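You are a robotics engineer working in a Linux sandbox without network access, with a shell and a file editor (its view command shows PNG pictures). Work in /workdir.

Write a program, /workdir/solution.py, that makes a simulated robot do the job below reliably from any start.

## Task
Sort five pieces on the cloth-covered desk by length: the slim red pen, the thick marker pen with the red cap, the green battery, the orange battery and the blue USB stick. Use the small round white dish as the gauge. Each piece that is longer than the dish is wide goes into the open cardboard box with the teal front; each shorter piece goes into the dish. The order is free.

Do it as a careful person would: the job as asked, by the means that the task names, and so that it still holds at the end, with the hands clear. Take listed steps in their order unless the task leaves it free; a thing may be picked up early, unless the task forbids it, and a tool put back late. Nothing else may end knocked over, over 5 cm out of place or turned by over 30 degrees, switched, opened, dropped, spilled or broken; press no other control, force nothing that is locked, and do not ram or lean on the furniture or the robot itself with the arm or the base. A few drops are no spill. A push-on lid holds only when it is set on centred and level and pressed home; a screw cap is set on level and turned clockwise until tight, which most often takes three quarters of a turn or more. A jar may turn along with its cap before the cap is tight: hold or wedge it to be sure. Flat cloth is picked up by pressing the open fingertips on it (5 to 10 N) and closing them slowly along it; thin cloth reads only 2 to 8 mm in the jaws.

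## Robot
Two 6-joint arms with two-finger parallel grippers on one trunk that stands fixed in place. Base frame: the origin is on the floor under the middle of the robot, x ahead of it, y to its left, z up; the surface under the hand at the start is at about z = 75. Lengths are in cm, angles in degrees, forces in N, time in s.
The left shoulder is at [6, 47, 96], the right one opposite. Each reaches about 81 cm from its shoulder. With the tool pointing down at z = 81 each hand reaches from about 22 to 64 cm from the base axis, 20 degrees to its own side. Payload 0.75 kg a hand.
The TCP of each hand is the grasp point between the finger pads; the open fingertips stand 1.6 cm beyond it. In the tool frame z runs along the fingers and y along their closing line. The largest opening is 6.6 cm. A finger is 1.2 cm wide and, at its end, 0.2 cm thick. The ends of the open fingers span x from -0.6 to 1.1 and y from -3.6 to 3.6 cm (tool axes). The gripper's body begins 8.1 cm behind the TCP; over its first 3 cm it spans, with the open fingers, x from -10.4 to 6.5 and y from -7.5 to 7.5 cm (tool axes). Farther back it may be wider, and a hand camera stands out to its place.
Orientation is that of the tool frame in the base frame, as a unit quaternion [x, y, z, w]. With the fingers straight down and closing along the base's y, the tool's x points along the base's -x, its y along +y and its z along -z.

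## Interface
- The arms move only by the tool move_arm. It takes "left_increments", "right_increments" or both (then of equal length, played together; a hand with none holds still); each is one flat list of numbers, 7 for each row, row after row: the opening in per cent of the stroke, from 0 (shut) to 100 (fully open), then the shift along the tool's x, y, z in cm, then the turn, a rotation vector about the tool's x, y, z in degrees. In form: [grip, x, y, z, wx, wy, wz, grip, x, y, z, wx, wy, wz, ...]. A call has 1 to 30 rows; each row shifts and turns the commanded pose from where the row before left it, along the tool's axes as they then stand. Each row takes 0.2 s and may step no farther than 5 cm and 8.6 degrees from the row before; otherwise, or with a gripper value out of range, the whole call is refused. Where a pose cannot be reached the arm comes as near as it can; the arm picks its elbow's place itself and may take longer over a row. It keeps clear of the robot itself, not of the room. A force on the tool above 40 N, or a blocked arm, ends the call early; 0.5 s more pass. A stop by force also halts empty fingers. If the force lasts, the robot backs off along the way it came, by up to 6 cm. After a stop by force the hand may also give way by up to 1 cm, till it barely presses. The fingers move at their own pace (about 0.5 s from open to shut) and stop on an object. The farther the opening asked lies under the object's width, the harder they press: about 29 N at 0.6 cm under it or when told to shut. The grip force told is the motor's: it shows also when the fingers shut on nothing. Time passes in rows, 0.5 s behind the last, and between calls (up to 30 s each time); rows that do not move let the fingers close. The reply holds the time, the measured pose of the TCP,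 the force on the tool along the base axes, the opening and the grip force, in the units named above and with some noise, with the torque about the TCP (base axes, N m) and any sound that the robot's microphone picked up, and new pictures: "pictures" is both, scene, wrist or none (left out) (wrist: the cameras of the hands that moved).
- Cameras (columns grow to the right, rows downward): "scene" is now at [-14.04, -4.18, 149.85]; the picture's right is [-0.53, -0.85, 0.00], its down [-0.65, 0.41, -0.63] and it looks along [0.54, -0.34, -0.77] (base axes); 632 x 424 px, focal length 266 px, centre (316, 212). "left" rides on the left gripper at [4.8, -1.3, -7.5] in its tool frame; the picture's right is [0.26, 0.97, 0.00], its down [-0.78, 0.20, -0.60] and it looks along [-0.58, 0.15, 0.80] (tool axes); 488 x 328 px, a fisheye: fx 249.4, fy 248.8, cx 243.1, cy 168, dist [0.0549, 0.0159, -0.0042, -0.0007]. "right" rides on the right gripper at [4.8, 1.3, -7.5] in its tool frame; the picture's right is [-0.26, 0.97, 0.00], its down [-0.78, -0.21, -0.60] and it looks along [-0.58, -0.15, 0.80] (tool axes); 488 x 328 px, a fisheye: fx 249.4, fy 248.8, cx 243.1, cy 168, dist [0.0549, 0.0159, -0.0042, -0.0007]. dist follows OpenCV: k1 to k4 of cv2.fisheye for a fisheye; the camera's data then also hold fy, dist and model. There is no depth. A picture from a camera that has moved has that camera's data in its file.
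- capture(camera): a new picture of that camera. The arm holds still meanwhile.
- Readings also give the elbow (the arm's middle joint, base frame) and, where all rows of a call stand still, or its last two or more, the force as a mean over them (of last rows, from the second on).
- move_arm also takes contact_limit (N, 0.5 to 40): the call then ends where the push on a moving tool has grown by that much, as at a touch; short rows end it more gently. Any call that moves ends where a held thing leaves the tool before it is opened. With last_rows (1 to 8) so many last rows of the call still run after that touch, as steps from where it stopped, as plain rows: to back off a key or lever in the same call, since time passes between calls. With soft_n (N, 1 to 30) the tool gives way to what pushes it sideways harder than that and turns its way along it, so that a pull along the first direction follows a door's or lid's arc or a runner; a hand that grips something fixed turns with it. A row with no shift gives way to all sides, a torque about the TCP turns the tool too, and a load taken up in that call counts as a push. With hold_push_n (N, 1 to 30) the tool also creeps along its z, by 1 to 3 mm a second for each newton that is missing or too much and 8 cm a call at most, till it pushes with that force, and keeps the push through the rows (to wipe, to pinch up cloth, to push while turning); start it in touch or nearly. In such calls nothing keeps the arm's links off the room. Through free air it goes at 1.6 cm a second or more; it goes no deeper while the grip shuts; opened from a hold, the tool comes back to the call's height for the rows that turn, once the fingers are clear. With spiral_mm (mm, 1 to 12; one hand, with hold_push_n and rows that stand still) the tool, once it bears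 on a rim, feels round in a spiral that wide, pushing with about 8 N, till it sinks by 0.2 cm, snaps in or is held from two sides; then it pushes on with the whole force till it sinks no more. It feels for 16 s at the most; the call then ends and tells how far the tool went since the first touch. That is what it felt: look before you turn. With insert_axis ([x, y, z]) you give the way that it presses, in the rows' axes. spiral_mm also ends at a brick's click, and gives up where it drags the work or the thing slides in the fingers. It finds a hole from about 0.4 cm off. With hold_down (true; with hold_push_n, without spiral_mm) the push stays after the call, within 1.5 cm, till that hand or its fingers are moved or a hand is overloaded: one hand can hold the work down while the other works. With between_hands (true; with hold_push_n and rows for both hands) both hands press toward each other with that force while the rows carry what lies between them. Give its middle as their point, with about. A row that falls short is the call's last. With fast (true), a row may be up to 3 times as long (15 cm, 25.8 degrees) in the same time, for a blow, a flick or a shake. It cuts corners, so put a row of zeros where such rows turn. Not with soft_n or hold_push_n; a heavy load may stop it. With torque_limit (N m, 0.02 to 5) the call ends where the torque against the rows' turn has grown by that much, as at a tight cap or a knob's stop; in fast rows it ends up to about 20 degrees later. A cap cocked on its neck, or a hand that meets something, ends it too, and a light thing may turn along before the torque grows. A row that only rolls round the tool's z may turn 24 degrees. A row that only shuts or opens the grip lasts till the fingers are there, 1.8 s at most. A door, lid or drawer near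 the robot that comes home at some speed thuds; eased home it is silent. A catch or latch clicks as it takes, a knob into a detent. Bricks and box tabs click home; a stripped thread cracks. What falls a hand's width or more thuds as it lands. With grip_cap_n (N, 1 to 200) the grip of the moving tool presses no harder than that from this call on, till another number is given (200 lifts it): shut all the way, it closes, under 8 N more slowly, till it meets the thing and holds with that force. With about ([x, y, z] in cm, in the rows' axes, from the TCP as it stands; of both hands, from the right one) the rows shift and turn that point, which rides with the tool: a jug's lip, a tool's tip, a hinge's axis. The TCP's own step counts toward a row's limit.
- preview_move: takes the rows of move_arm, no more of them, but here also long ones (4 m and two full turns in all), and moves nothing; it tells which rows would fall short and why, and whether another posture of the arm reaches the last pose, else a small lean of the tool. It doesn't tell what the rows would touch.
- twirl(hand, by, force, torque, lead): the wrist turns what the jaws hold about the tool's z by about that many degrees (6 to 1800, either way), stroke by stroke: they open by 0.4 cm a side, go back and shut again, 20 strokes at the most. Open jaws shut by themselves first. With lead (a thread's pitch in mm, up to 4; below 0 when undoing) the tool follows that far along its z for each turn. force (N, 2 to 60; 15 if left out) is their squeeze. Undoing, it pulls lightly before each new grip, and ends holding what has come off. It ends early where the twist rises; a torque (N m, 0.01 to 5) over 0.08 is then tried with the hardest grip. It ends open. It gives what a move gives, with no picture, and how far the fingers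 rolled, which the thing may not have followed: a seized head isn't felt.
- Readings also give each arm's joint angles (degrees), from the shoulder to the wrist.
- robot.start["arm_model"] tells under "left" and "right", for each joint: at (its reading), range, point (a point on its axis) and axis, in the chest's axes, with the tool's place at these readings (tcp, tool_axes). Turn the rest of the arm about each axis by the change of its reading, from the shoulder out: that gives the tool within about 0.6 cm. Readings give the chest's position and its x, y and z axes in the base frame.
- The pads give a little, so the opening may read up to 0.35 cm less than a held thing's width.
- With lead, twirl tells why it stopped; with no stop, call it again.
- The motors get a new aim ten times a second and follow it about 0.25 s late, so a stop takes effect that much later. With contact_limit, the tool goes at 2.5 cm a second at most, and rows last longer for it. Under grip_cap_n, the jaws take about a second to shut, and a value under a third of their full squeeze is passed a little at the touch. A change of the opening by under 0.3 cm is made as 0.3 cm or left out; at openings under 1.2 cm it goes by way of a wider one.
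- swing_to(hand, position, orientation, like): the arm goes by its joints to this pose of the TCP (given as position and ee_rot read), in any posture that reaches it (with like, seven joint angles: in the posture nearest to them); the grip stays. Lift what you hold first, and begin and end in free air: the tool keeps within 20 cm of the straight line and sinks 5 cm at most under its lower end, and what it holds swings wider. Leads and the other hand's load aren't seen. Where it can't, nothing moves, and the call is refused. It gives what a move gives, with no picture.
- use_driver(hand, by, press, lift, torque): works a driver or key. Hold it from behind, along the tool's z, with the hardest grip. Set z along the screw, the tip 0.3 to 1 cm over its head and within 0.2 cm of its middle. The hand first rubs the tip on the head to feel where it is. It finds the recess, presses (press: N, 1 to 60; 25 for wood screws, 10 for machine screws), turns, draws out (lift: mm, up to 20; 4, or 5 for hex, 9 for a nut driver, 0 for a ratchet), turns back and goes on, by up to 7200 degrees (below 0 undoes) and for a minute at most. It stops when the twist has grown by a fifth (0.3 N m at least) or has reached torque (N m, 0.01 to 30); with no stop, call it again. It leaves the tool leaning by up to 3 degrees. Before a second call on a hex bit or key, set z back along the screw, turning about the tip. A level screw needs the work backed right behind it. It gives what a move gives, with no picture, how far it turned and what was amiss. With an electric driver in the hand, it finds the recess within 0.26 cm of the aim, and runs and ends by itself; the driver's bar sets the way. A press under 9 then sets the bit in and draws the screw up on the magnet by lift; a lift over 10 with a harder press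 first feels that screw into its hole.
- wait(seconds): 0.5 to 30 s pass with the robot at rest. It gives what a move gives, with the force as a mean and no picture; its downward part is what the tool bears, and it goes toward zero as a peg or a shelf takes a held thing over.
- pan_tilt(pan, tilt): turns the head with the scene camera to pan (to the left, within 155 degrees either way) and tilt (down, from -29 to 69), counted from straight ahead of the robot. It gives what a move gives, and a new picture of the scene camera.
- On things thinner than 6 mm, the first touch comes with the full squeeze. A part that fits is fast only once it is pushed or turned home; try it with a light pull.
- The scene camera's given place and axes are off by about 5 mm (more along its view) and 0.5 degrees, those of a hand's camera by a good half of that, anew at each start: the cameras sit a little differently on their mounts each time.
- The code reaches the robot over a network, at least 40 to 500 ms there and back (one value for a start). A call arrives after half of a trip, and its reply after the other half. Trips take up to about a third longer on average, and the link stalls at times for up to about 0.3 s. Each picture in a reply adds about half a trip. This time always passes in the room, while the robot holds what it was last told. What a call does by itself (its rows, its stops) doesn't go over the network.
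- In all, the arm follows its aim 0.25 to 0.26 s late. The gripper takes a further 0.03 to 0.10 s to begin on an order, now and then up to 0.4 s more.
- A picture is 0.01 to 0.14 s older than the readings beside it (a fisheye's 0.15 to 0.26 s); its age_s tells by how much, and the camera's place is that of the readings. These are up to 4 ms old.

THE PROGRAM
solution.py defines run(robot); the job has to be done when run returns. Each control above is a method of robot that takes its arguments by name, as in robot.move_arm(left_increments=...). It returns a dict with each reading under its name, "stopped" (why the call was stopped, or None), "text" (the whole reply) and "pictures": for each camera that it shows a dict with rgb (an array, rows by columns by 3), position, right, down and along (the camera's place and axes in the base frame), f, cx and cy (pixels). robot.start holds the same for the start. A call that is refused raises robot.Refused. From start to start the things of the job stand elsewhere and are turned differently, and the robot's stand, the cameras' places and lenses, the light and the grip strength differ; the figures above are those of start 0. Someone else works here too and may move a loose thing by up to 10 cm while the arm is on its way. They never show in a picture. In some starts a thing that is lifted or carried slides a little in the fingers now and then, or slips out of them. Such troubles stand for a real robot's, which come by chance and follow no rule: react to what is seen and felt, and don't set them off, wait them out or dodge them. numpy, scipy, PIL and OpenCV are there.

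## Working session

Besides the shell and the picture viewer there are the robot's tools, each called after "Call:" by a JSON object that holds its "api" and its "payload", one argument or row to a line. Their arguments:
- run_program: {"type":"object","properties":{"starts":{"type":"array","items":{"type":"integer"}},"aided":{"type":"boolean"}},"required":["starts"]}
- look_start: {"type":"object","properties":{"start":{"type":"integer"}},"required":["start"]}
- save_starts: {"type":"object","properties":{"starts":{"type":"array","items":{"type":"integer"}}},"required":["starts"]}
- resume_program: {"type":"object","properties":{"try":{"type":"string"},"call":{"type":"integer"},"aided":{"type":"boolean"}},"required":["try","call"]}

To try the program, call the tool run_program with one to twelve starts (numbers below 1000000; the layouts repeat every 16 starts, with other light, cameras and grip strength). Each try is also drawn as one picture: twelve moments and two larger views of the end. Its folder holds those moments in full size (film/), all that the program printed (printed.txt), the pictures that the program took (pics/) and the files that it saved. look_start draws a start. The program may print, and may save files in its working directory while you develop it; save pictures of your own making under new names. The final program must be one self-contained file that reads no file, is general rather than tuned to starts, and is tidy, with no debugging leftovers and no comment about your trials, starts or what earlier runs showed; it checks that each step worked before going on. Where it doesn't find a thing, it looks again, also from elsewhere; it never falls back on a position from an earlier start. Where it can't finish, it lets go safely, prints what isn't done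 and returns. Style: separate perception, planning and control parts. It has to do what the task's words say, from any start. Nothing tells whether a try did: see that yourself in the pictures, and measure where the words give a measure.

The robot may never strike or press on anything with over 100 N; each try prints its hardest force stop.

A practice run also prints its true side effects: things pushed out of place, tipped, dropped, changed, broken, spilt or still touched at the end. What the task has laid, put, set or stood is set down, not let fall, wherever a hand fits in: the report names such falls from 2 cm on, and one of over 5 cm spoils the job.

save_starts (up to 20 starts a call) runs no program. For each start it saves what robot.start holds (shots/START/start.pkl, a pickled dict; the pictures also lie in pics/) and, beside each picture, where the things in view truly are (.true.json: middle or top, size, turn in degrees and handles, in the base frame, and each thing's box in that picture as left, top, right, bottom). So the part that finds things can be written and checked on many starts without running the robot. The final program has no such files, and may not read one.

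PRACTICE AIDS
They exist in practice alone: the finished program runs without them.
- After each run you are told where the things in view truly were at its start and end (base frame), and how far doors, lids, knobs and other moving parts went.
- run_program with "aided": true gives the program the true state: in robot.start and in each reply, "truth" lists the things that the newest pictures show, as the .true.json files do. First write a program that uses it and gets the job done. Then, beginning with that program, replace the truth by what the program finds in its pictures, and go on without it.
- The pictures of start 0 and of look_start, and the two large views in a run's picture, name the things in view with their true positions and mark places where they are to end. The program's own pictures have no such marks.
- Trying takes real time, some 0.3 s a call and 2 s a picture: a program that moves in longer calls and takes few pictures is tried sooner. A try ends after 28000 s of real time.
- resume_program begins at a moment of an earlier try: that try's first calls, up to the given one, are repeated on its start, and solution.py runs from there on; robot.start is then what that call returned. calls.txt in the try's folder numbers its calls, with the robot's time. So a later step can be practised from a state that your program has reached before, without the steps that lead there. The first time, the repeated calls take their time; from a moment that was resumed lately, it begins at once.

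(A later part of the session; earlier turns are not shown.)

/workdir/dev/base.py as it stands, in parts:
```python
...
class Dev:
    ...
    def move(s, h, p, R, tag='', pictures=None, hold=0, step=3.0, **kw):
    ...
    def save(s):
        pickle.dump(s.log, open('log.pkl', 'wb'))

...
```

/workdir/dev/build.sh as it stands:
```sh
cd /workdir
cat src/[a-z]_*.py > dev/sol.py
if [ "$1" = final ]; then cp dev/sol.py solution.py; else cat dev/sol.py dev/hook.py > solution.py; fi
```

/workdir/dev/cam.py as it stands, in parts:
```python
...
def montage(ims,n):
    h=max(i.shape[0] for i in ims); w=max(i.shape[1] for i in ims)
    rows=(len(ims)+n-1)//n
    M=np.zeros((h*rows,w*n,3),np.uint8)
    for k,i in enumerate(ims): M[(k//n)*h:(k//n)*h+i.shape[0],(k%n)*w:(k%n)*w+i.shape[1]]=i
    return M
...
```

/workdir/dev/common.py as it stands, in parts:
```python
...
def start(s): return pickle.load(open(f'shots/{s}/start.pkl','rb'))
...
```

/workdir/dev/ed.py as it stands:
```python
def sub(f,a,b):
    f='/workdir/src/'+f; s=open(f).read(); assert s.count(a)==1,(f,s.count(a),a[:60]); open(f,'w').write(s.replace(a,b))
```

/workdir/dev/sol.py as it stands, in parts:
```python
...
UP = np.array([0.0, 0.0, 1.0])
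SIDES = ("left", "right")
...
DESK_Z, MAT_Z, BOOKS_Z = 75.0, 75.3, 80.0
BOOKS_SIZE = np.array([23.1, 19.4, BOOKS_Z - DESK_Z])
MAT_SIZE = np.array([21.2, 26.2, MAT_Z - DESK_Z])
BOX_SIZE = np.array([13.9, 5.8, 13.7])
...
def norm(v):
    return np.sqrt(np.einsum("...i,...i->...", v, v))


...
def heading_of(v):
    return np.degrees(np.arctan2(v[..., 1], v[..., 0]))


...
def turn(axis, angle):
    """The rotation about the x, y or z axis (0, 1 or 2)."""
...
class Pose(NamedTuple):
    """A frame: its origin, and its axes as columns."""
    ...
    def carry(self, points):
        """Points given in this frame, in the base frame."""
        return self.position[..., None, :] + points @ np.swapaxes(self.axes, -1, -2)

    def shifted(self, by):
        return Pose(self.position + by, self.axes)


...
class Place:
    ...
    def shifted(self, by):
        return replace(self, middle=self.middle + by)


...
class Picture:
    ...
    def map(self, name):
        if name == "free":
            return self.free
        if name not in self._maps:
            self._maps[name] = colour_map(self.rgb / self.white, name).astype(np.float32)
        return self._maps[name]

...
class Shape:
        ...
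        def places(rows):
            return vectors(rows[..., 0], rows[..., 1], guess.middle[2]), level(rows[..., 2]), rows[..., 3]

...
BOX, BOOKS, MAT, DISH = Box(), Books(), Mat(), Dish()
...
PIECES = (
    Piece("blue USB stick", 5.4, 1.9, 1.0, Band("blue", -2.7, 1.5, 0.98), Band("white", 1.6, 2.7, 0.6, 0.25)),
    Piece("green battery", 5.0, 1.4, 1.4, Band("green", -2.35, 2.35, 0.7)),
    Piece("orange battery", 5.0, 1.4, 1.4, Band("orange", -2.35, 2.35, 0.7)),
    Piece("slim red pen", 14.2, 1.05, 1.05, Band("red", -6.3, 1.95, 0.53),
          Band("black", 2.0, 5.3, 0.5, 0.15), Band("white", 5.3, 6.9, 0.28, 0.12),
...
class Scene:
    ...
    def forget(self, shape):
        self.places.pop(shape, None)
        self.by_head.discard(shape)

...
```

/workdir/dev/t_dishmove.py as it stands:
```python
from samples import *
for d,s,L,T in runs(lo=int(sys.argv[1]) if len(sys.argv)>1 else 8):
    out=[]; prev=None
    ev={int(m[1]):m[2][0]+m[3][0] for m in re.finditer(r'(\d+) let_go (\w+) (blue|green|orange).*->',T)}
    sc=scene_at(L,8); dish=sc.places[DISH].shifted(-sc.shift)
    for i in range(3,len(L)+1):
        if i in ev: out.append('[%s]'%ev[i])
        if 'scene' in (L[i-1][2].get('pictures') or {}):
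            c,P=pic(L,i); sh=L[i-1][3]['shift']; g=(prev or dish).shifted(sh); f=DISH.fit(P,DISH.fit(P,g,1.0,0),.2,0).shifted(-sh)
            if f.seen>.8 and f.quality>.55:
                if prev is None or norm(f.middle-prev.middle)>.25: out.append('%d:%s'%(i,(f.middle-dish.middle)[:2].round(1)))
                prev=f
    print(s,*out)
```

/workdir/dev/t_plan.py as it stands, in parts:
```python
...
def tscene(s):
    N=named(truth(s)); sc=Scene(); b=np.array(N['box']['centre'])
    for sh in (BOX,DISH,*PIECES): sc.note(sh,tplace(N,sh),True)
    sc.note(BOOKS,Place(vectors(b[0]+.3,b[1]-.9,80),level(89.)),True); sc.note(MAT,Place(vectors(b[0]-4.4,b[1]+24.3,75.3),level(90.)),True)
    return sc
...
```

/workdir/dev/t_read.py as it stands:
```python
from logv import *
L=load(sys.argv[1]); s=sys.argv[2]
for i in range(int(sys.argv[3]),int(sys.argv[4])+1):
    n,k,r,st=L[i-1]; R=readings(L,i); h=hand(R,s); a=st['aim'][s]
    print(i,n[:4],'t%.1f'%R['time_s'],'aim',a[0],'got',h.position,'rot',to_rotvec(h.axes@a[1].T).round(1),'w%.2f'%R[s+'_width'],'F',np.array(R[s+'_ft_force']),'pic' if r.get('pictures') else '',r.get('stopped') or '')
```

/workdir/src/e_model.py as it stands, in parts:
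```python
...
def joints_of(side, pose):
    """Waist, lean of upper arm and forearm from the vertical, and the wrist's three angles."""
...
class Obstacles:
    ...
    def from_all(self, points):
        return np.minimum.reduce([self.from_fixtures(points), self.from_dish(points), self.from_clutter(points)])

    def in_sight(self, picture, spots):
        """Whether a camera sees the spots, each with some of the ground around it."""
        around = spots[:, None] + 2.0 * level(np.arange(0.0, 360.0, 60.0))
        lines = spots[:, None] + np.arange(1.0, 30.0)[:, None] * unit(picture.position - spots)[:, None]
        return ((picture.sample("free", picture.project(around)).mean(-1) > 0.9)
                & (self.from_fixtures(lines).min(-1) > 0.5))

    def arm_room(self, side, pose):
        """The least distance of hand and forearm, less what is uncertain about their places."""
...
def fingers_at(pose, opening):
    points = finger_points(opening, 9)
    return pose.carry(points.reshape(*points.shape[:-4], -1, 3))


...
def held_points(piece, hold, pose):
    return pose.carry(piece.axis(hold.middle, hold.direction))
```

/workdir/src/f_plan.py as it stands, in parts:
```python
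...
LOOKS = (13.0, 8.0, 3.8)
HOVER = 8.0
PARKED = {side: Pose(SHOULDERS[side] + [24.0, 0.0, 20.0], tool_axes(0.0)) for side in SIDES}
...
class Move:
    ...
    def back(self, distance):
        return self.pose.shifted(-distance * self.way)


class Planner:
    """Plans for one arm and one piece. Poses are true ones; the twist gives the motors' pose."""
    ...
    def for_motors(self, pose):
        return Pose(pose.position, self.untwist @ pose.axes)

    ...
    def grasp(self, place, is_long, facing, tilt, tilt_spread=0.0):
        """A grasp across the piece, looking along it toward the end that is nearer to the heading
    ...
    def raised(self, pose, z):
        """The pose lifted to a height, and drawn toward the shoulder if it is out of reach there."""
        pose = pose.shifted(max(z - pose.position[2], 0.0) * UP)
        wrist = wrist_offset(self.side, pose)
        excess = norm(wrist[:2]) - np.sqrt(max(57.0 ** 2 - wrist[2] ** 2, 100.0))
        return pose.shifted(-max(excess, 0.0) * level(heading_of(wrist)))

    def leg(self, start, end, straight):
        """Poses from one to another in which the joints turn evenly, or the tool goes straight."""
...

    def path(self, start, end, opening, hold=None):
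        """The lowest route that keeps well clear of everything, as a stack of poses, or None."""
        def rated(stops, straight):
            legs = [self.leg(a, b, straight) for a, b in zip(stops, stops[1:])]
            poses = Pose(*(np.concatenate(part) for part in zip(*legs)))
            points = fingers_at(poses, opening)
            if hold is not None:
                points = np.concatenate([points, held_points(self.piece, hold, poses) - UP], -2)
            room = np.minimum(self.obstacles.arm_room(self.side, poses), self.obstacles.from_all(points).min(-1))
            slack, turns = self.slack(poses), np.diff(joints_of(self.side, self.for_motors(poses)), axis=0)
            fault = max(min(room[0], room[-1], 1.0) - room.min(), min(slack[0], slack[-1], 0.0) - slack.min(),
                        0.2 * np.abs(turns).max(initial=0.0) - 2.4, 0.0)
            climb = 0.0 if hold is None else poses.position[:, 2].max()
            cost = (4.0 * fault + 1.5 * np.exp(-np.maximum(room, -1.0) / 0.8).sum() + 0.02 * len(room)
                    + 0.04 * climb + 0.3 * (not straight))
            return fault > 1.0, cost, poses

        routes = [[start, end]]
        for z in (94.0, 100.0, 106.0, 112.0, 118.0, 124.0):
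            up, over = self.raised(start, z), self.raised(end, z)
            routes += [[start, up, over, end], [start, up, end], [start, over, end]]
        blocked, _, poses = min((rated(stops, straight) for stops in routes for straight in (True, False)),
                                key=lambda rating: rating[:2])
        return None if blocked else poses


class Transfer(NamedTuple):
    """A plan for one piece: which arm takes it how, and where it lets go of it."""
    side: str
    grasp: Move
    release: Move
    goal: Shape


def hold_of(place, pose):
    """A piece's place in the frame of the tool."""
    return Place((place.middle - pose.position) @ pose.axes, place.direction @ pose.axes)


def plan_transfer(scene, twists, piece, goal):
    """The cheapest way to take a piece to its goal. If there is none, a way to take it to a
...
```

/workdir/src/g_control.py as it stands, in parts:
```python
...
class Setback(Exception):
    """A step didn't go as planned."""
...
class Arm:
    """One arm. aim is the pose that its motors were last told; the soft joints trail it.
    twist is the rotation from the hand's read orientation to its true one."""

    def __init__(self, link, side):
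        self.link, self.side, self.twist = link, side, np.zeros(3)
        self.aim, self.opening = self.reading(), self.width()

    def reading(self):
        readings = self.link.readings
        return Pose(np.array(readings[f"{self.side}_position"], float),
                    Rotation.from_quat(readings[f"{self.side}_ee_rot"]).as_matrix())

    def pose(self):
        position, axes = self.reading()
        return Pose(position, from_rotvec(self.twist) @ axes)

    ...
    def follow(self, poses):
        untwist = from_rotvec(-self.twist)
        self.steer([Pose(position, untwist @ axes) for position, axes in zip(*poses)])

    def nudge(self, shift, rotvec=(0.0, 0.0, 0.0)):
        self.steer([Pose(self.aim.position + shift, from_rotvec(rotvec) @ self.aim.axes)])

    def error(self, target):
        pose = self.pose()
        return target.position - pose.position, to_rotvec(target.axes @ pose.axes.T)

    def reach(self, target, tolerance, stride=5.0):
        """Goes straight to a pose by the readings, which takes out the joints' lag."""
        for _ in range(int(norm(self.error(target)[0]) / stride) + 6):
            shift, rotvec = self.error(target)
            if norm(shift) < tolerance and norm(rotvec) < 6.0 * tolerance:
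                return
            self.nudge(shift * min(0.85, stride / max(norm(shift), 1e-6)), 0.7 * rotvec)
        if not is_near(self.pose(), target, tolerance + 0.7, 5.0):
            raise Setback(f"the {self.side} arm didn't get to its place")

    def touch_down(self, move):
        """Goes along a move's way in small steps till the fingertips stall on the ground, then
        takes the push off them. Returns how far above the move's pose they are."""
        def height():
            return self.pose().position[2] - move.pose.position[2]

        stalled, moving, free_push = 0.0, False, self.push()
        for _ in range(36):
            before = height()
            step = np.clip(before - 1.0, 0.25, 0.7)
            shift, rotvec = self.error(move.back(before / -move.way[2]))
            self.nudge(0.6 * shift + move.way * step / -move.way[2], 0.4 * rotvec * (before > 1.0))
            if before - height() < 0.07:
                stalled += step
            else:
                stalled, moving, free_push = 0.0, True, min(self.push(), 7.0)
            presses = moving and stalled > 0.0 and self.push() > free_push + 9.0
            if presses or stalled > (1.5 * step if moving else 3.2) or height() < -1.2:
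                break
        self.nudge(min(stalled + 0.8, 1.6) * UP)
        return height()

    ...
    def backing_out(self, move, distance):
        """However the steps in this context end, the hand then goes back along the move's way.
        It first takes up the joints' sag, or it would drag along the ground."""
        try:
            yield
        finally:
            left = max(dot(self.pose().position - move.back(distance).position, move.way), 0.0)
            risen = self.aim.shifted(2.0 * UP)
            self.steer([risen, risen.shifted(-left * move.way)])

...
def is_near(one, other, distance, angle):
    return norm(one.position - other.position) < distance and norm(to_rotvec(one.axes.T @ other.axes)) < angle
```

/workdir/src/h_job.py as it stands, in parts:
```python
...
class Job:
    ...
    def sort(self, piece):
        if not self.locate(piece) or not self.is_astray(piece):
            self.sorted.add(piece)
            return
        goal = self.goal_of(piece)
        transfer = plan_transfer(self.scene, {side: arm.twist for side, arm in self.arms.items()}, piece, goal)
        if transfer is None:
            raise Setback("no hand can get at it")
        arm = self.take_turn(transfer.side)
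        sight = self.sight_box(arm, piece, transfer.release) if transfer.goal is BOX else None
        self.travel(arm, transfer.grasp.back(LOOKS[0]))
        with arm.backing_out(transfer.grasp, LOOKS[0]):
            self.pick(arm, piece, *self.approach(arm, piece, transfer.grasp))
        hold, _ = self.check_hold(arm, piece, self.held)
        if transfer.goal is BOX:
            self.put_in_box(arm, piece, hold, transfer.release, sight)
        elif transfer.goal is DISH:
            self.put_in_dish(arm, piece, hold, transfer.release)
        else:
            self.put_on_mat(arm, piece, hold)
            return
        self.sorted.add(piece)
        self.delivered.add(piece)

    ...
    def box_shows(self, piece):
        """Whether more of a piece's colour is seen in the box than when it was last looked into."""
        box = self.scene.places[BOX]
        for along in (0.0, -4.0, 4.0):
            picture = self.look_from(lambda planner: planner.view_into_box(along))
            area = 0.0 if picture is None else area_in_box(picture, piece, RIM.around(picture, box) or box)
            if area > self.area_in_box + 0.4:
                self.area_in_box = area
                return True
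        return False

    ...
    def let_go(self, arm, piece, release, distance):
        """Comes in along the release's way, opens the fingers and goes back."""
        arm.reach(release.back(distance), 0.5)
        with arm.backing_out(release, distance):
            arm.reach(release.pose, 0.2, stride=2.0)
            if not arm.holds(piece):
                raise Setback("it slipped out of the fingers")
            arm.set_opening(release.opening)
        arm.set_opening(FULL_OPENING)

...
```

View /workdir/v/m.png

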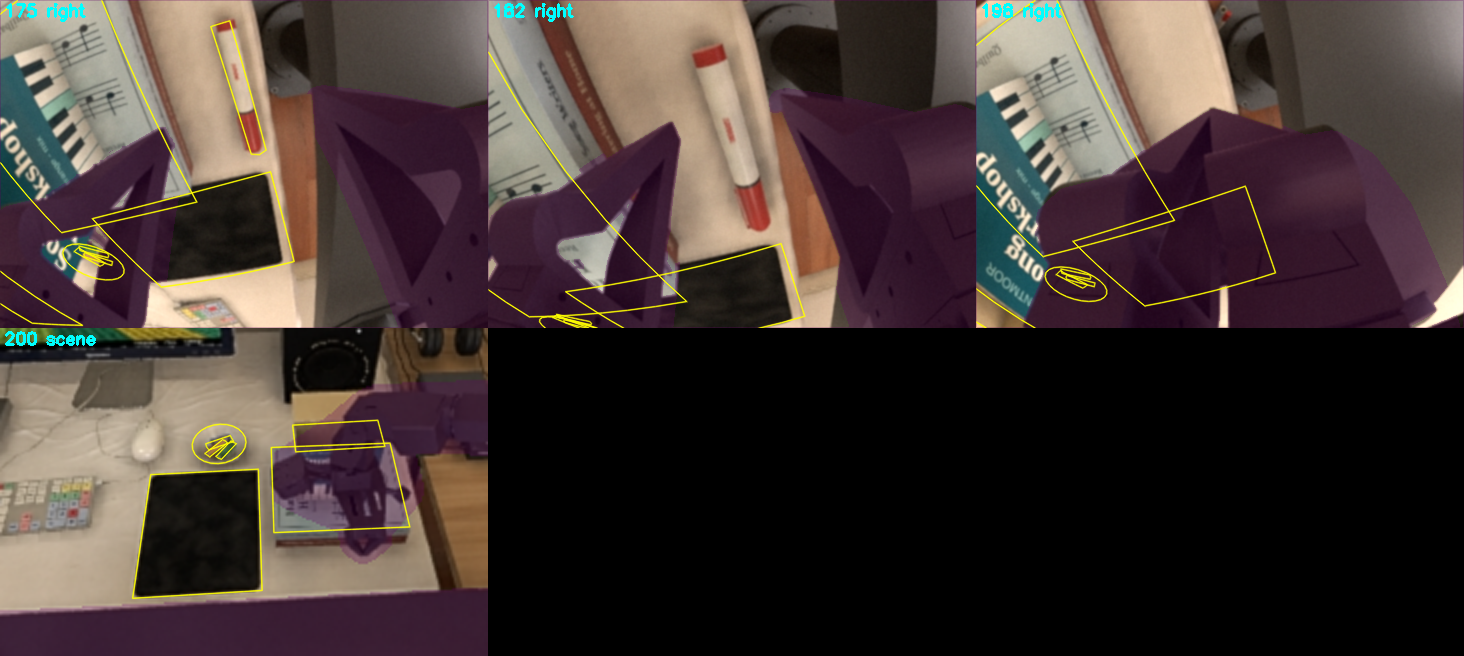

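```bash
cd /workdir; python dev/t_dishmove.py 10; grep -E 'let_go .*->|recover|add |approach ->|touch_down' runs/010_start98/trace.txt | cut -c1-150 | sed -n '1,30p'; grep -E 'recover|add |approach ->|touch_down' runs/010_start106/trace.txt | cut -c1-130 | sed -n '6,18p'
```

```text
100 5:[-0.   0.1] [lb] [lg] [lo]
101 5:[-0.1  0. ] 32:[ 0.1 -0.6] [lb] [lg] [lo]
103 5:[-0. -0.] [lb] [lg] [lo]
106 5:[0.1 0.1] [lb] [lg] [lo]
107 3:[ 0.  -0.2] [lb] [lg] [lo]
110 5:[-0. -0.] [lb] [lg] [lo]
113 3:[-0.3  0.3] 4:[ 0. -0.] 32:[-0.5  0.2] [lb] [lg] [lo]
98 5:[ 0. -0.] [lb] [lg] [lo]
   8 add  {'blue USB stick': 'P([42.03 15.92 75.8 ] d[-0.03  1.    0.  ] q0.88)', 'dish': 'None', 'green battery': 'P([50.28 17.84 76.  ] d[ 0.09 -1. 
   11 add  {'blue USB stick': 'P([42.03 16.93 75.8 ] d[-0.03  1.    0.  ] q0.92)', 'dish': 'P([60.92 10.04 77.4 ] d[ 1.   -0.01  0.  ] q0.53)', 'green
   15 add  {'blue USB stick': 'P([42.33 17.04 75.8 ] d[-0.01  1.    0.  ] q0.91)', 'dish': 'None', 'green battery': 'P([50.99 18.72 76.  ] d[-0.01 -1.
   15 approach -> (P([42.36 17.04 75.8 ] d[0. 1. 0.] q0.91),M([42.36 16.52 77.21] o4.6 c0.6 n[-90.14  14.65]))
   25 touch_down -> 0.39
   39 let_go left blue USB stick M([61.1   9.45 78.97] o2.9 c1.3 n[-36.42  25.19   1.13   0.2   -0.26   1.15]) 8.00 -> None
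   44 add  {'green battery': 'P([50.42 18.4  76.  ] d[-0.01  1.    0.  ] q0.97)', 'dish': 'P([60.73  8.52 77.4 ] d[ 0.99 -0.13  0.  ] q0.53)', 'orange
   47 add  {'green battery': 'P([50.41 18.76 76.  ] d[-0.01  1.    0.  ] q0.99)', 'dish': 'P([60.76  9.56 77.4 ] d[ 0.98 -0.21  0.  ] q0.55)', 'orange
   51 add  {'green battery': 'P([50.43 18.67 76.  ] d[-0.03  1.    0.  ] q0.99)', 'dish': 'None', 'orange battery': 'P([48.64  7.15 76.  ] d[-0.88  0.
   51 approach -> (P([50.45 18.62 76.  ] d[-0.03  1.    0.  ] q0.99),M([50.46 18.68 77.22] o4.4 c0.4 n[-88.51  14.76]))
   61 touch_down -> 0.45
   79 let_go left green battery M([59.45 10.12 78.83] o2.4 c1.4 n[-42.3   19.9    5.43  -0.91  -0.03   1.39]) 8.00 -> None
   84 add  {'orange battery': 'P([48.03  7.8  76.  ] d[-0.91  0.42  0.  ] q0.96)', 'dish': 'P([60.4   9.98 77.4 ] d[0.98 0.2  0.  ] q0.78)', 'slim red
   87 add  {'orange battery': 'P([48.18  7.71 76.  ] d[ 0.89 -0.46  0.  ] q0.97)', 'dish': 'P([61.58  9.76 77.4 ] d[ 1.   -0.06  0.  ] q0.59)', 'slim 
   91 add  {'orange battery': 'P([48.21  7.65 76.  ] d[ 0.9  -0.43  0.  ] q0.94)', 'dish': 'None', 'slim red pen': 'None', 'thick marker pen': 'None'}
   91 approach -> (P([48.21  7.65 76.  ] d[ 0.9  -0.43  0.  ] q0.94),M([48.14  7.68 77.21] o4.4 c0.4 n[-25.46  14.64]))
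   102 touch_down -> 0.25
   122 let_go left orange battery M([60.37 10.47 78.71] o2.4 c2.1 n[-40.92  20.89   1.72  -0.68   0.9    1.54]) 8.00 -> None
   131 add  {'slim red pen': 'P([34.72  9.38 75.82] d[0.98 0.2  0.  ] q0.94)', 'dish': 'None', 'thick marker pen': 'P([32.26 -3.81 76.15] d[-0.64  0.7
   134 add  {'slim red pen': 'P([34.73  9.23 75.82] d[0.99 0.17 0.  ] q0.94)', 'dish': 'None', 'thick marker pen': 'P([29.88 -7.51 76.15] d[-0.02 -1. 
>> 139 recover slim red pen
   146 add  {'slim red pen': 'P([43.92 10.03 75.82] d[0.98 0.19 0.  ] q0.97)', 'dish': 'P([59.35  9.91 77.4 ] d[ 0.97 -0.26  0.  ] q0.59)', 'thick mar
   149 add  {'slim red pen': 'P([44.3   9.86 75.82] d[0.98 0.21 0.  ] q0.86)', 'dish': 'None', 'thick marker pen': 'None'} -> [ 4.28 -4.   -2.6 ]
   153 add  {'slim red pen': 'P([44.37  9.91 75.82] d[0.98 0.21 0.  ] q0.82)', 'dish': 'None', 'thick marker pen': 'None'} -> [ 4.5  -4.12 -2.71]
   153 approach -> (P([44.38  9.92 75.82] d[0.98 0.21 0.  ] q0.82),M([40.72  9.13 77.05] o3.9 c0.4 n[12.22 -0.38]))
   163 touch_down -> 0.21
   183 let_go left slim red pen M([47.53 -9.07 97.31] o3.0 c1.4 n[  3.19 -73.89   1.3    3.61]) 9.26 -> None
   193 add  {'thick marker pen': 'P([30.64 -7.35 76.15] d[-0.07 -1.    0.  ] q0.80)', 'dish': 'None'} -> [0.27 0.28 0.06]
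   196 add  {'thick marker pen': 'P([30.49 -7.23 76.15] d[-0.07 -1.    0.  ] q0.76)', 'dish': 'None'} -> [ 0.34  0.41 -0.11]
   200 add  {'thick marker pen': 'P([30.35 -7.26 76.15] d[-0.06 -1.    0.  ] q0.75)', 'dish': 'None'} -> [ 0.31  0.96 -0.48]
   46 add  {'green battery': 'P([45.06 14.39 76.  ] d[-0.02 -1.    0.  ] q0.98)', 'dish': 'P([56.67  4.2  77.4 ] d[ 0.97 -0.24  0.
   49 add  {'green battery': 'P([45.17 14.66 76.  ] d[-0.01 -1.    0.  ] q0.99)', 'dish': 'P([57.06  4.48 77.4 ] d[1.   0.05 0.  ]
   53 add  {'green battery': 'P([45.12 14.41 76.  ] d[0. 1. 0.] q0.99)', 'dish': 'None', 'orange battery': 'None', 'slim red pen':
   53 approach -> (P([45.12 14.36 76.  ] d[-0.01  1.    0.  ] q0.98),M([45.13 14.42 77.22] o4.4 c0.4 n[-89.52  14.76]))
   66 touch_down -> -0.33
>> 69 recover green battery
   73 add  {'green battery': 'P([46.18  7.31 76.  ] d[ 0.02 -1.    0.  ] q0.99)', 'dish': 'P([57.31  4.99 77.4 ] d[ 1.   -0.08  0.
   76 add  {'green battery': 'P([46.04  7.15 76.  ] d[0.02 1.   0.  ] q0.98)', 'dish': 'P([57.28  4.88 77.4 ] d[ 1.   -0.03  0.  ]
   80 add  {'green battery': 'P([46.02  7.17 76.  ] d[-0.01 -1.    0.  ] q0.98)', 'dish': 'P([57.98  4.61 77.4 ] d[1.   0.03 0.  ]
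   80 approach -> (P([46.   7.1 76. ] d[-0.01 -1.    0.  ] q0.98),M([46.    7.17 77.21] o4.3 c0.4 n[-90.7  14.8]))
   94 touch_down -> -0.41
   114 add  {'orange battery': 'P([39.41  1.42 76.  ] d[-0.33  0.94  0.  ] q0.94)', 'dish': 'P([56.85  4.67 77.4 ] d[0.98 0.19 0. 
   117 add  {'orange battery': 'P([39.45  1.44 76.  ] d[ 0.35 -0.94  0.  ] q0.94)', 'dish': 'P([57.44  4.43 77.4 ] d[ 1.   -0.04  
```

```bash
cd /workdir; python dev/logv.py 98 111 114 123 108 124 239; python dev/t_read.py 98 left 112 123
```

```text
112 move t151.1 aim [60.2  11.01 80.68] got [59.59 11.03 80.75] rot [0.2 1.1 0.1] w1.28 F [-23.   13.9   2.8]  
113 move t152.1 aim [60.87 10.53 78.95] got [60.52 10.58 79.23] rot [0.  0.6 0.2] w1.28 F [-24.9  16.8   4.1]  
114 move t153.1 aim [60.74 10.44 78.51] got [60.67 10.51 79.2 ] rot [-0.3 -0.   0.2] w1.28 F [-24.9  17.4   5.9]  
115 move t154.1 aim [60.49 10.41 78.1 ] got [60.75 10.43 79.17] rot [-0.5 -0.5  0.3] w1.28 F [-24.4  15.8   7.8]  
116 move t155.1 aim [60.17 10.45 77.71] got [60.74 10.38 79.16] rot [-0.6 -1.1  0.2] w1.28 F [ 3.8 -1.7  9.2]  
117 move t156.2 aim [59.85 10.53 77.33] got [60.74 10.33 79.06] rot [-1.1 -1.9  0.4] w1.28 F [11.1 -4.8 10.1]  
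118 move t157.2 aim [59.54 10.65 77.04] got [60.66 10.35 79.07] rot [-1.7 -2.3  0.3] w1.28 F [ 25.7 -15.4  10.7]  
119 move t158.1 aim [59.3  10.76 76.73] got [60.46 10.41 79.05] rot [-2.1 -2.6  0.4] w1.28 F [ 23.8 -12.8  11.4]  
120 move t159.3 aim [59.3  10.76 76.73] got [60.4  10.63 79.03] rot [-1.5 -2.4  0.4] w2.35 F [-4.7  5.8 10.9]  
121 move t160.9 aim [57.09 12.39 85.91] got [56.79 12.35 83.86] rot [ 0.8  1.4 -0.2] w2.38 F [ 23.2 -15.   -4.5]  
122 move t162.2 aim [57.09 12.39 85.91] got [56.54 12.47 83.81] rot [ 1.1  1.9 -0.1] w6.61 F [ 4.1 -2.1 -5.6]  
123 move t163.2 aim [57.09 12.39 85.91] got [56.54 12.46 83.85] rot [ 1.   1.8 -0.1] w6.61 F [ 5.7 -3.3 -5.6] pic Traceback (most recent call last):
  File "/workdir/dev/logv.py", line 44, in <module>
    while not L[i-1][2].get('pictures'): i-=1
              ~^^^^^
IndexError: list index out of range
```

View /workdir/v/m.png

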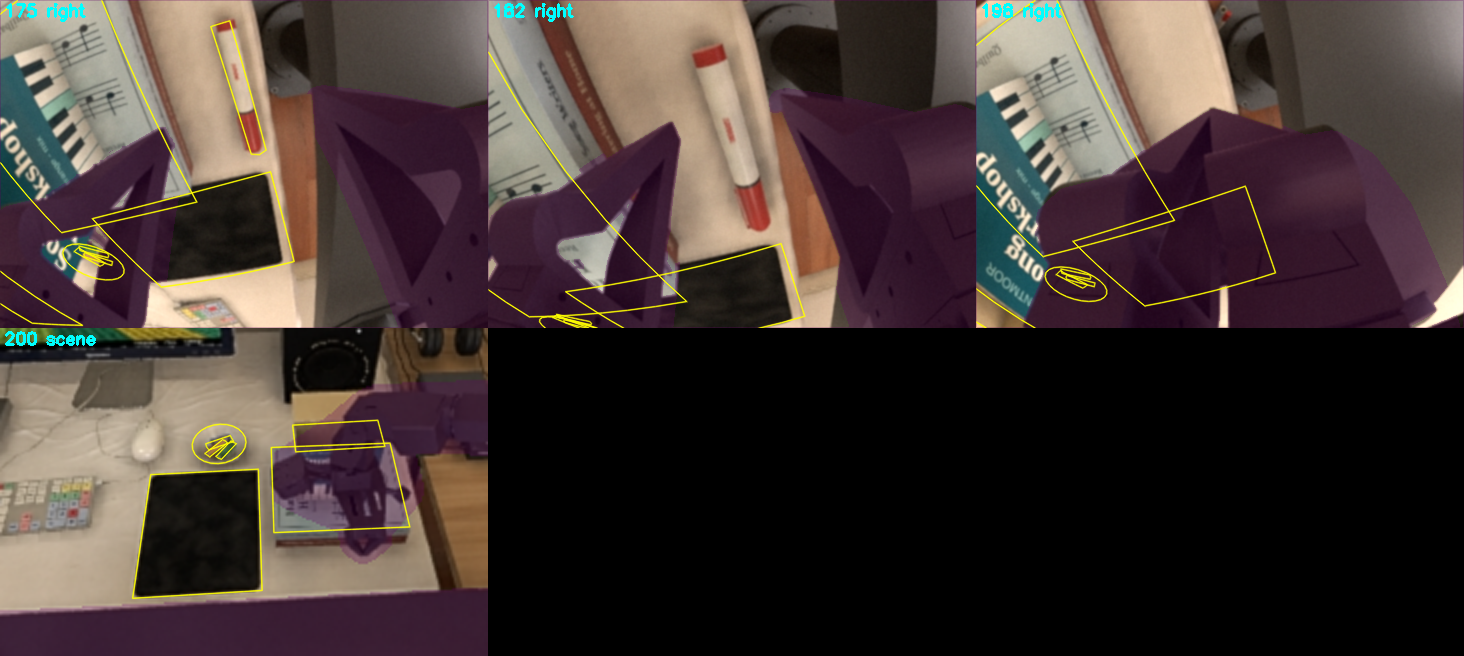

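```bash
cd /workdir; python - <<'E'
import sys; sys.path.insert(0,'dev')
from ed import sub
sub('g_control.py','''    def touch_down(self, move):''','''    def lower(self, move):
        """Goes down to a move's pose, but presses on no farther once the tool meets something."""
        moving = False
        for _ in range(16):
            shift, rotvec = self.error(move.pose)
            if shift[2] > -0.2:
                break
            before, step = self.pose().position[2], shift * min(0.85, 2.0 / norm(shift))
            self.nudge(step, 0.7 * rotvec)
            sunk = before - self.pose().position[2]
            if moving and sunk < -0.35 * step[2]:
                self.nudge((0.4 - step[2]) * UP)
                break
            moving |= sunk > 0.3
        if not is_near(self.pose(), move.pose, 1.6, 6.0):
            raise Setback(f"the {self.side} hand met something on its way down")

    def touch_down(self, move):''')
sub('g_control.py','''            risen = self.aim.shifted(2.0 * UP)
''','''            risen = self.aim.shifted((2.0 * self.SAG + max(self.pose().position[2] - self.aim.position[2], 0.0)) * UP)
''')
sub('g_control.py','''to its true one."""
''','''to its true one."""
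    SAG = 1.0
''')
sub('g_control.py','Pose(position, untwist @ axes) for','Pose(position + self.SAG * UP, untwist @ axes) for')
sub('h_job.py','arm.reach(release.pose, 0.2, stride=2.0)','arm.lower(release)')
sub('h_job.py','arm.backing_out(transfer.grasp, LOOKS[0])','arm.backing_out(transfer.grasp, LIFT)')
sub('h_job.py','area > self.area_in_box + 0.4','area > 1.35 * self.area_in_box + 0.4')
sub('f_plan.py','HOVER = 8.0','LIFT, HOVER = 4.5, 8.0')
sub('g_control.py','''    def reach(self, target, tolerance, stride=5.0):
        """Goes straight to a pose by the readings, which takes out the joints' lag."""
''','''    def reach(self, target, tolerance):
        """Goes straight to a pose by the readings, which takes out the joints' lag."""
        stride = 5.0
''')
sub('e_model.py','''    def in_sight(self, picture, spots):''','''    def hazard(self, points):
        """Roughly how likely a piece that fell from these points is to be lost: off the desk's
        front, which is just before the mat, or among the things beside the mat and the books."""
        x, y, z = np.moveaxis(points, -1, 0)
        inside = np.minimum.reduce([x - self.mat.middle[0] + MAT_SIZE[1] / 2 + 1.5,
                                    self.mat.middle[1] + MAT_SIZE[0] / 2 + 8.0 - y,
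                                    y - self.books.middle[1] + BOOKS_SIZE[0] / 2 + 4.0])
        return np.exp(-np.maximum(inside, 0.0) / (0.3 * (z - DESK_Z) + 0.5))

    def in_sight(self, picture, spots):''')
s=open('src/f_plan.py').read()
a=s.index('    def path(self'); b=s.index('class Transfer(')
s=s[:a]+'''    def routes(self, start, end, carrying):
        """Lists of poses to go through. A carried piece may first be taken in from the desk's
        edge and over the mat, low down."""
        openings = [[start]]
        if carrying and start.position[2] < BOOKS_Z + 5.0:
            drawn_in = self.raised(start.shifted([3.5, 0.0, 0.0]), BOOKS_Z + 2.5)
            toward_mat = (self.obstacles.mat.middle - drawn_in.position) * [1, 1, 0]
            openings += [[start, drawn_in]] + [
                [start, drawn_in, self.raised(drawn_in.shifted(share * toward_mat), 0.0)] for share in (0.5, 0.9)]
        for stops in openings:
            yield [*stops, end]
            for z in (88.0, 94.0, 100.0, 106.0, 112.0, 118.0, 124.0):
                up, over = self.raised(stops[-1], z), self.raised(end, z)
                yield from ([*stops, up, over, end], [*stops, up, end], [*stops, over, end])

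    def path(self, start, end, opening, hold=None):
        """The best route that keeps well clear of everything, as a stack of poses, or None."""
        def rated(stops, straight):
            legs = [self.leg(a, b, straight) for a, b in zip(stops, stops[1:])]
            poses = Pose(*(np.concatenate(part) for part in zip(*legs)))
            points, risk = fingers_at(poses, opening), 0.0
            if hold is not None:
                rod = held_points(self.piece, hold, poses)
                points = np.concatenate([points, rod - UP], -2)
                risk = 1.5 * self.obstacles.hazard(rod.mean(-2)).sum() + 0.04 * rod[..., 2].max()
            room = np.minimum(self.obstacles.arm_room(self.side, poses), self.obstacles.from_all(points).min(-1))
            slack, turns = self.slack(poses), np.diff(joints_of(self.side, self.for_motors(poses)), axis=0)
            fault = max(min(room[0], room[-1], 1.0) - room.min(), min(slack[0], slack[-1], 0.0) - slack.min(),
                        0.2 * np.abs(turns).max(initial=0.0) - 2.4, 0.0)
            cost = (4.0 * fault + 1.5 * np.exp(-np.maximum(room, -1.0) / 0.8).sum() + 0.02 * len(room)
                    + risk + 0.3 * (not straight))
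            return fault > 1.0, cost, poses

        blocked, _, poses = min((rated(stops, straight) for stops in self.routes(start, end, hold is not None)
                                 for straight in (True, False)), key=lambda rating: rating[:2])
        return None if blocked else poses


'''+s[b:]
open('src/f_plan.py','w').write(s)
E
sh dev/build.sh; cat > dev/t_carry.py <<'E'
from t_plan import *
Z={s:np.zeros(3) for s in SIDES}
import matplotlib
E
cat > dev/t_carry.py <<'E'
from t_plan import *
Z={s:np.zeros(3) for s in SIDES}; ims=[]
for s in map(int,sys.argv[1:]):
    sc=tscene(s); im=np.full((330,330,3),255,np.uint8); o=sc.places[BOX].middle
    px=lambda p: np.int32(np.c_[200-(p[...,1]-o[1])*4.5,170-(p[...,0]-o[0])*4.5])
    for sh,size in((BOX,BOX_SIZE),(BOOKS,BOOKS_SIZE),(MAT,MAT_SIZE)):
        p=sc.places[sh]; cv2.polylines(im,[px(Pose(p.middle,turn(2,heading_of(p.direction))).carry(np.array([(1,1,0),(1,-1,0),(-1,-1,0),(-1,1,0)])*size/2))],True,(0,0,0))
    cv2.line(im,(0,int(170+19*4.5)),(330,int(170+19*4.5)),(120,120,120)); out=[]
    for p in PIECES:
        t0=time.time(); goal=BOX if p.length>11 else DISH
        T=plan_transfer(sc,Z,p,goal); pl=Planner(sc,T.side,Z[T.side],p); h=hold_of(sc.places[p],T.grasp.pose)
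        b=pl.path(T.grasp.back(LIFT),T.release.back(10 if T.goal is BOX else HOVER),p.width,h)
        if b is None: out.append('NONE'); continue
        m=b.carry(h.middle[None])[:,0]; rod=held_points(p,h,b); room=min(pl.obstacles.arm_room(T.side,b).min(),pl.obstacles.from_all(rod-UP)[1:].min())
        for q,z in zip(px(m),m[:,2]): k=np.clip((z-80)/25,0,1); cv2.circle(im,tuple(map(int,q)),2,(int(255*k),int(160*(1-k)),0),-1)
        out.append('%s %s n%d z%.0f hz%.1f r%.1f %.0fs'%(p.name[:2],T.side[0],len(m),m[:,2].max(),pl.obstacles.hazard(m).sum(),room,time.time()-t0)); sc.forget(p)
    print(s,*out,sep=' | '); cv2.putText(im,str(s),(4,16),0,.5,(0,0,255)); ims.append(im[40:300])
save('v/m.png',montage(ims,4))
E
python dev/t_carry.py 0 1 2 3 4 5 6 7 8 9 10 11 12 13 14 15
```

```text
0 | bl r n9 z85 hz0.0 r3.0 1s | gr l n14 z87 hz0.1 r3.0 1s | or r n24 z87 hz0.0 r1.4 1s | sl r n42 z114 hz3.9 r2.2 1s | th r n22 z103 hz3.8 r0.9 1s
1 | bl l n9 z85 hz0.0 r3.4 1s | gr l n9 z87 hz0.0 r3.0 1s | or l n43 z87 hz0.1 r2.9 1s | sl l n47 z108 hz3.4 r2.2 1s | th r n20 z103 hz5.3 r0.9 1s
2 | bl l n17 z87 hz0.1 r3.2 1s | gr l n14 z87 hz0.1 r3.1 1s | or l n6 z84 hz0.0 r2.6 1s | sl l n26 z108 hz1.6 r2.2 1s | th r n20 z108 hz3.7 r0.8 1s
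3 | bl l n12 z84 hz0.0 r2.9 1s | gr l n12 z87 hz0.1 r2.8 1s | or l n23 z87 hz0.1 r4.2 1s | sl l n42 z108 hz2.8 r2.3 1s | th r n22 z104 hz5.0 r0.9 1s
4 | bl l n12 z84 hz0.0 r2.9 1s | gr l n16 z87 hz0.1 r2.9 1s | or r n11 z84 hz0.0 r1.2 1s | sl r n36 z114 hz3.3 r1.6 1s | th r n22 z104 hz5.1 r1.1 1s
5 | bl l n17 z87 hz0.1 r3.2 1s | gr l n14 z87 hz0.1 r3.1 1s | or l n6 z84 hz0.0 r2.7 1s | sl l n24 z108 hz1.9 r2.2 1s | th l n43 z103 hz7.3 r1.1 1s
6 | bl r n25 z87 hz0.1 r2.5 1s | gr r n23 z86 hz0.2 r2.3 1s | or r n10 z87 hz0.0 r2.5 1s | sl r n35 z105 hz4.3 r2.2 1s | th r n20 z108 hz4.4 r1.3 1s
7 | bl l n33 z87 hz0.1 r2.9 1s | gr l n11 z87 hz0.1 r3.0 1s | or l n15 z87 hz0.0 r3.1 1s | sl r n27 z103 hz4.1 r1.6 1s | th r n22 z104 hz5.0 r0.9 1s
8 | bl r n18 z87 hz0.1 r2.9 1s | gr r n23 z87 hz0.2 r2.8 1s | or r n14 z87 hz0.0 r2.9 1s | sl r n29 z103 hz2.7 r1.3 1s | th r n20 z104 hz4.6 r1.4 1s
9 | bl l n26 z87 hz0.1 r2.5 1s | gr l n20 z87 hz0.1 r2.9 1s | or l n27 z87 hz0.1 r3.4 1s | sl l n25 z108 hz1.6 r2.3 1s | th r n29 z103 hz6.5 r1.3 1s
10 | bl l n16 z87 hz0.1 r3.2 1s | gr l n17 z87 hz0.1 r2.6 1s | or l n8 z84 hz0.0 r2.9 1s | sl l n40 z108 hz3.7 r2.3 1s | th r n22 z104 hz4.4 r0.9 1s
11 | bl l n33 z87 hz0.1 r2.9 1s | gr l n11 z87 hz0.1 r3.0 1s | or l n12 z87 hz0.1 r4.3 1s | sl l n39 z108 hz2.6 r2.3 1s | th r n20 z103 hz5.4 r1.0 1s
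12 | bl l n12 z84 hz0.0 r2.9 1s | gr l n16 z87 hz0.1 r2.9 1s | or l n22 z87 hz0.1 r3.8 1s | sl r n34 z105 hz4.3 r2.3 1s | th r n27 z103 hz6.3 r1.1 1s
13 | bl l n27 z87 hz0.1 r2.4 1s | gr l n20 z87 hz0.1 r2.9 1s | or l n7 z84 hz0.0 r3.3 1s | sl l n42 z108 hz2.9 r2.3 1s | th r n36 z103 hz6.5 r0.9 1s
14 | bl l n9 z85 hz0.0 r3.1 1s | gr l n9 z87 hz0.0 r2.8 1s | or l n28 z87 hz0.1 r3.4 1s | sl l n27 z108 hz1.7 r2.2 1s | th l n34 z104 hz8.1 r1.3 1s
15 | bl l n38 z87 hz0.1 r2.8 1s | gr l n6 z85 hz0.0 r2.4 1s | or l n39 z87 hz0.2 r3.6 1s | sl r n38 z114 hz3.8 r2.1 1s | th r n20 z103 hz4.5 r0.8 1s
```

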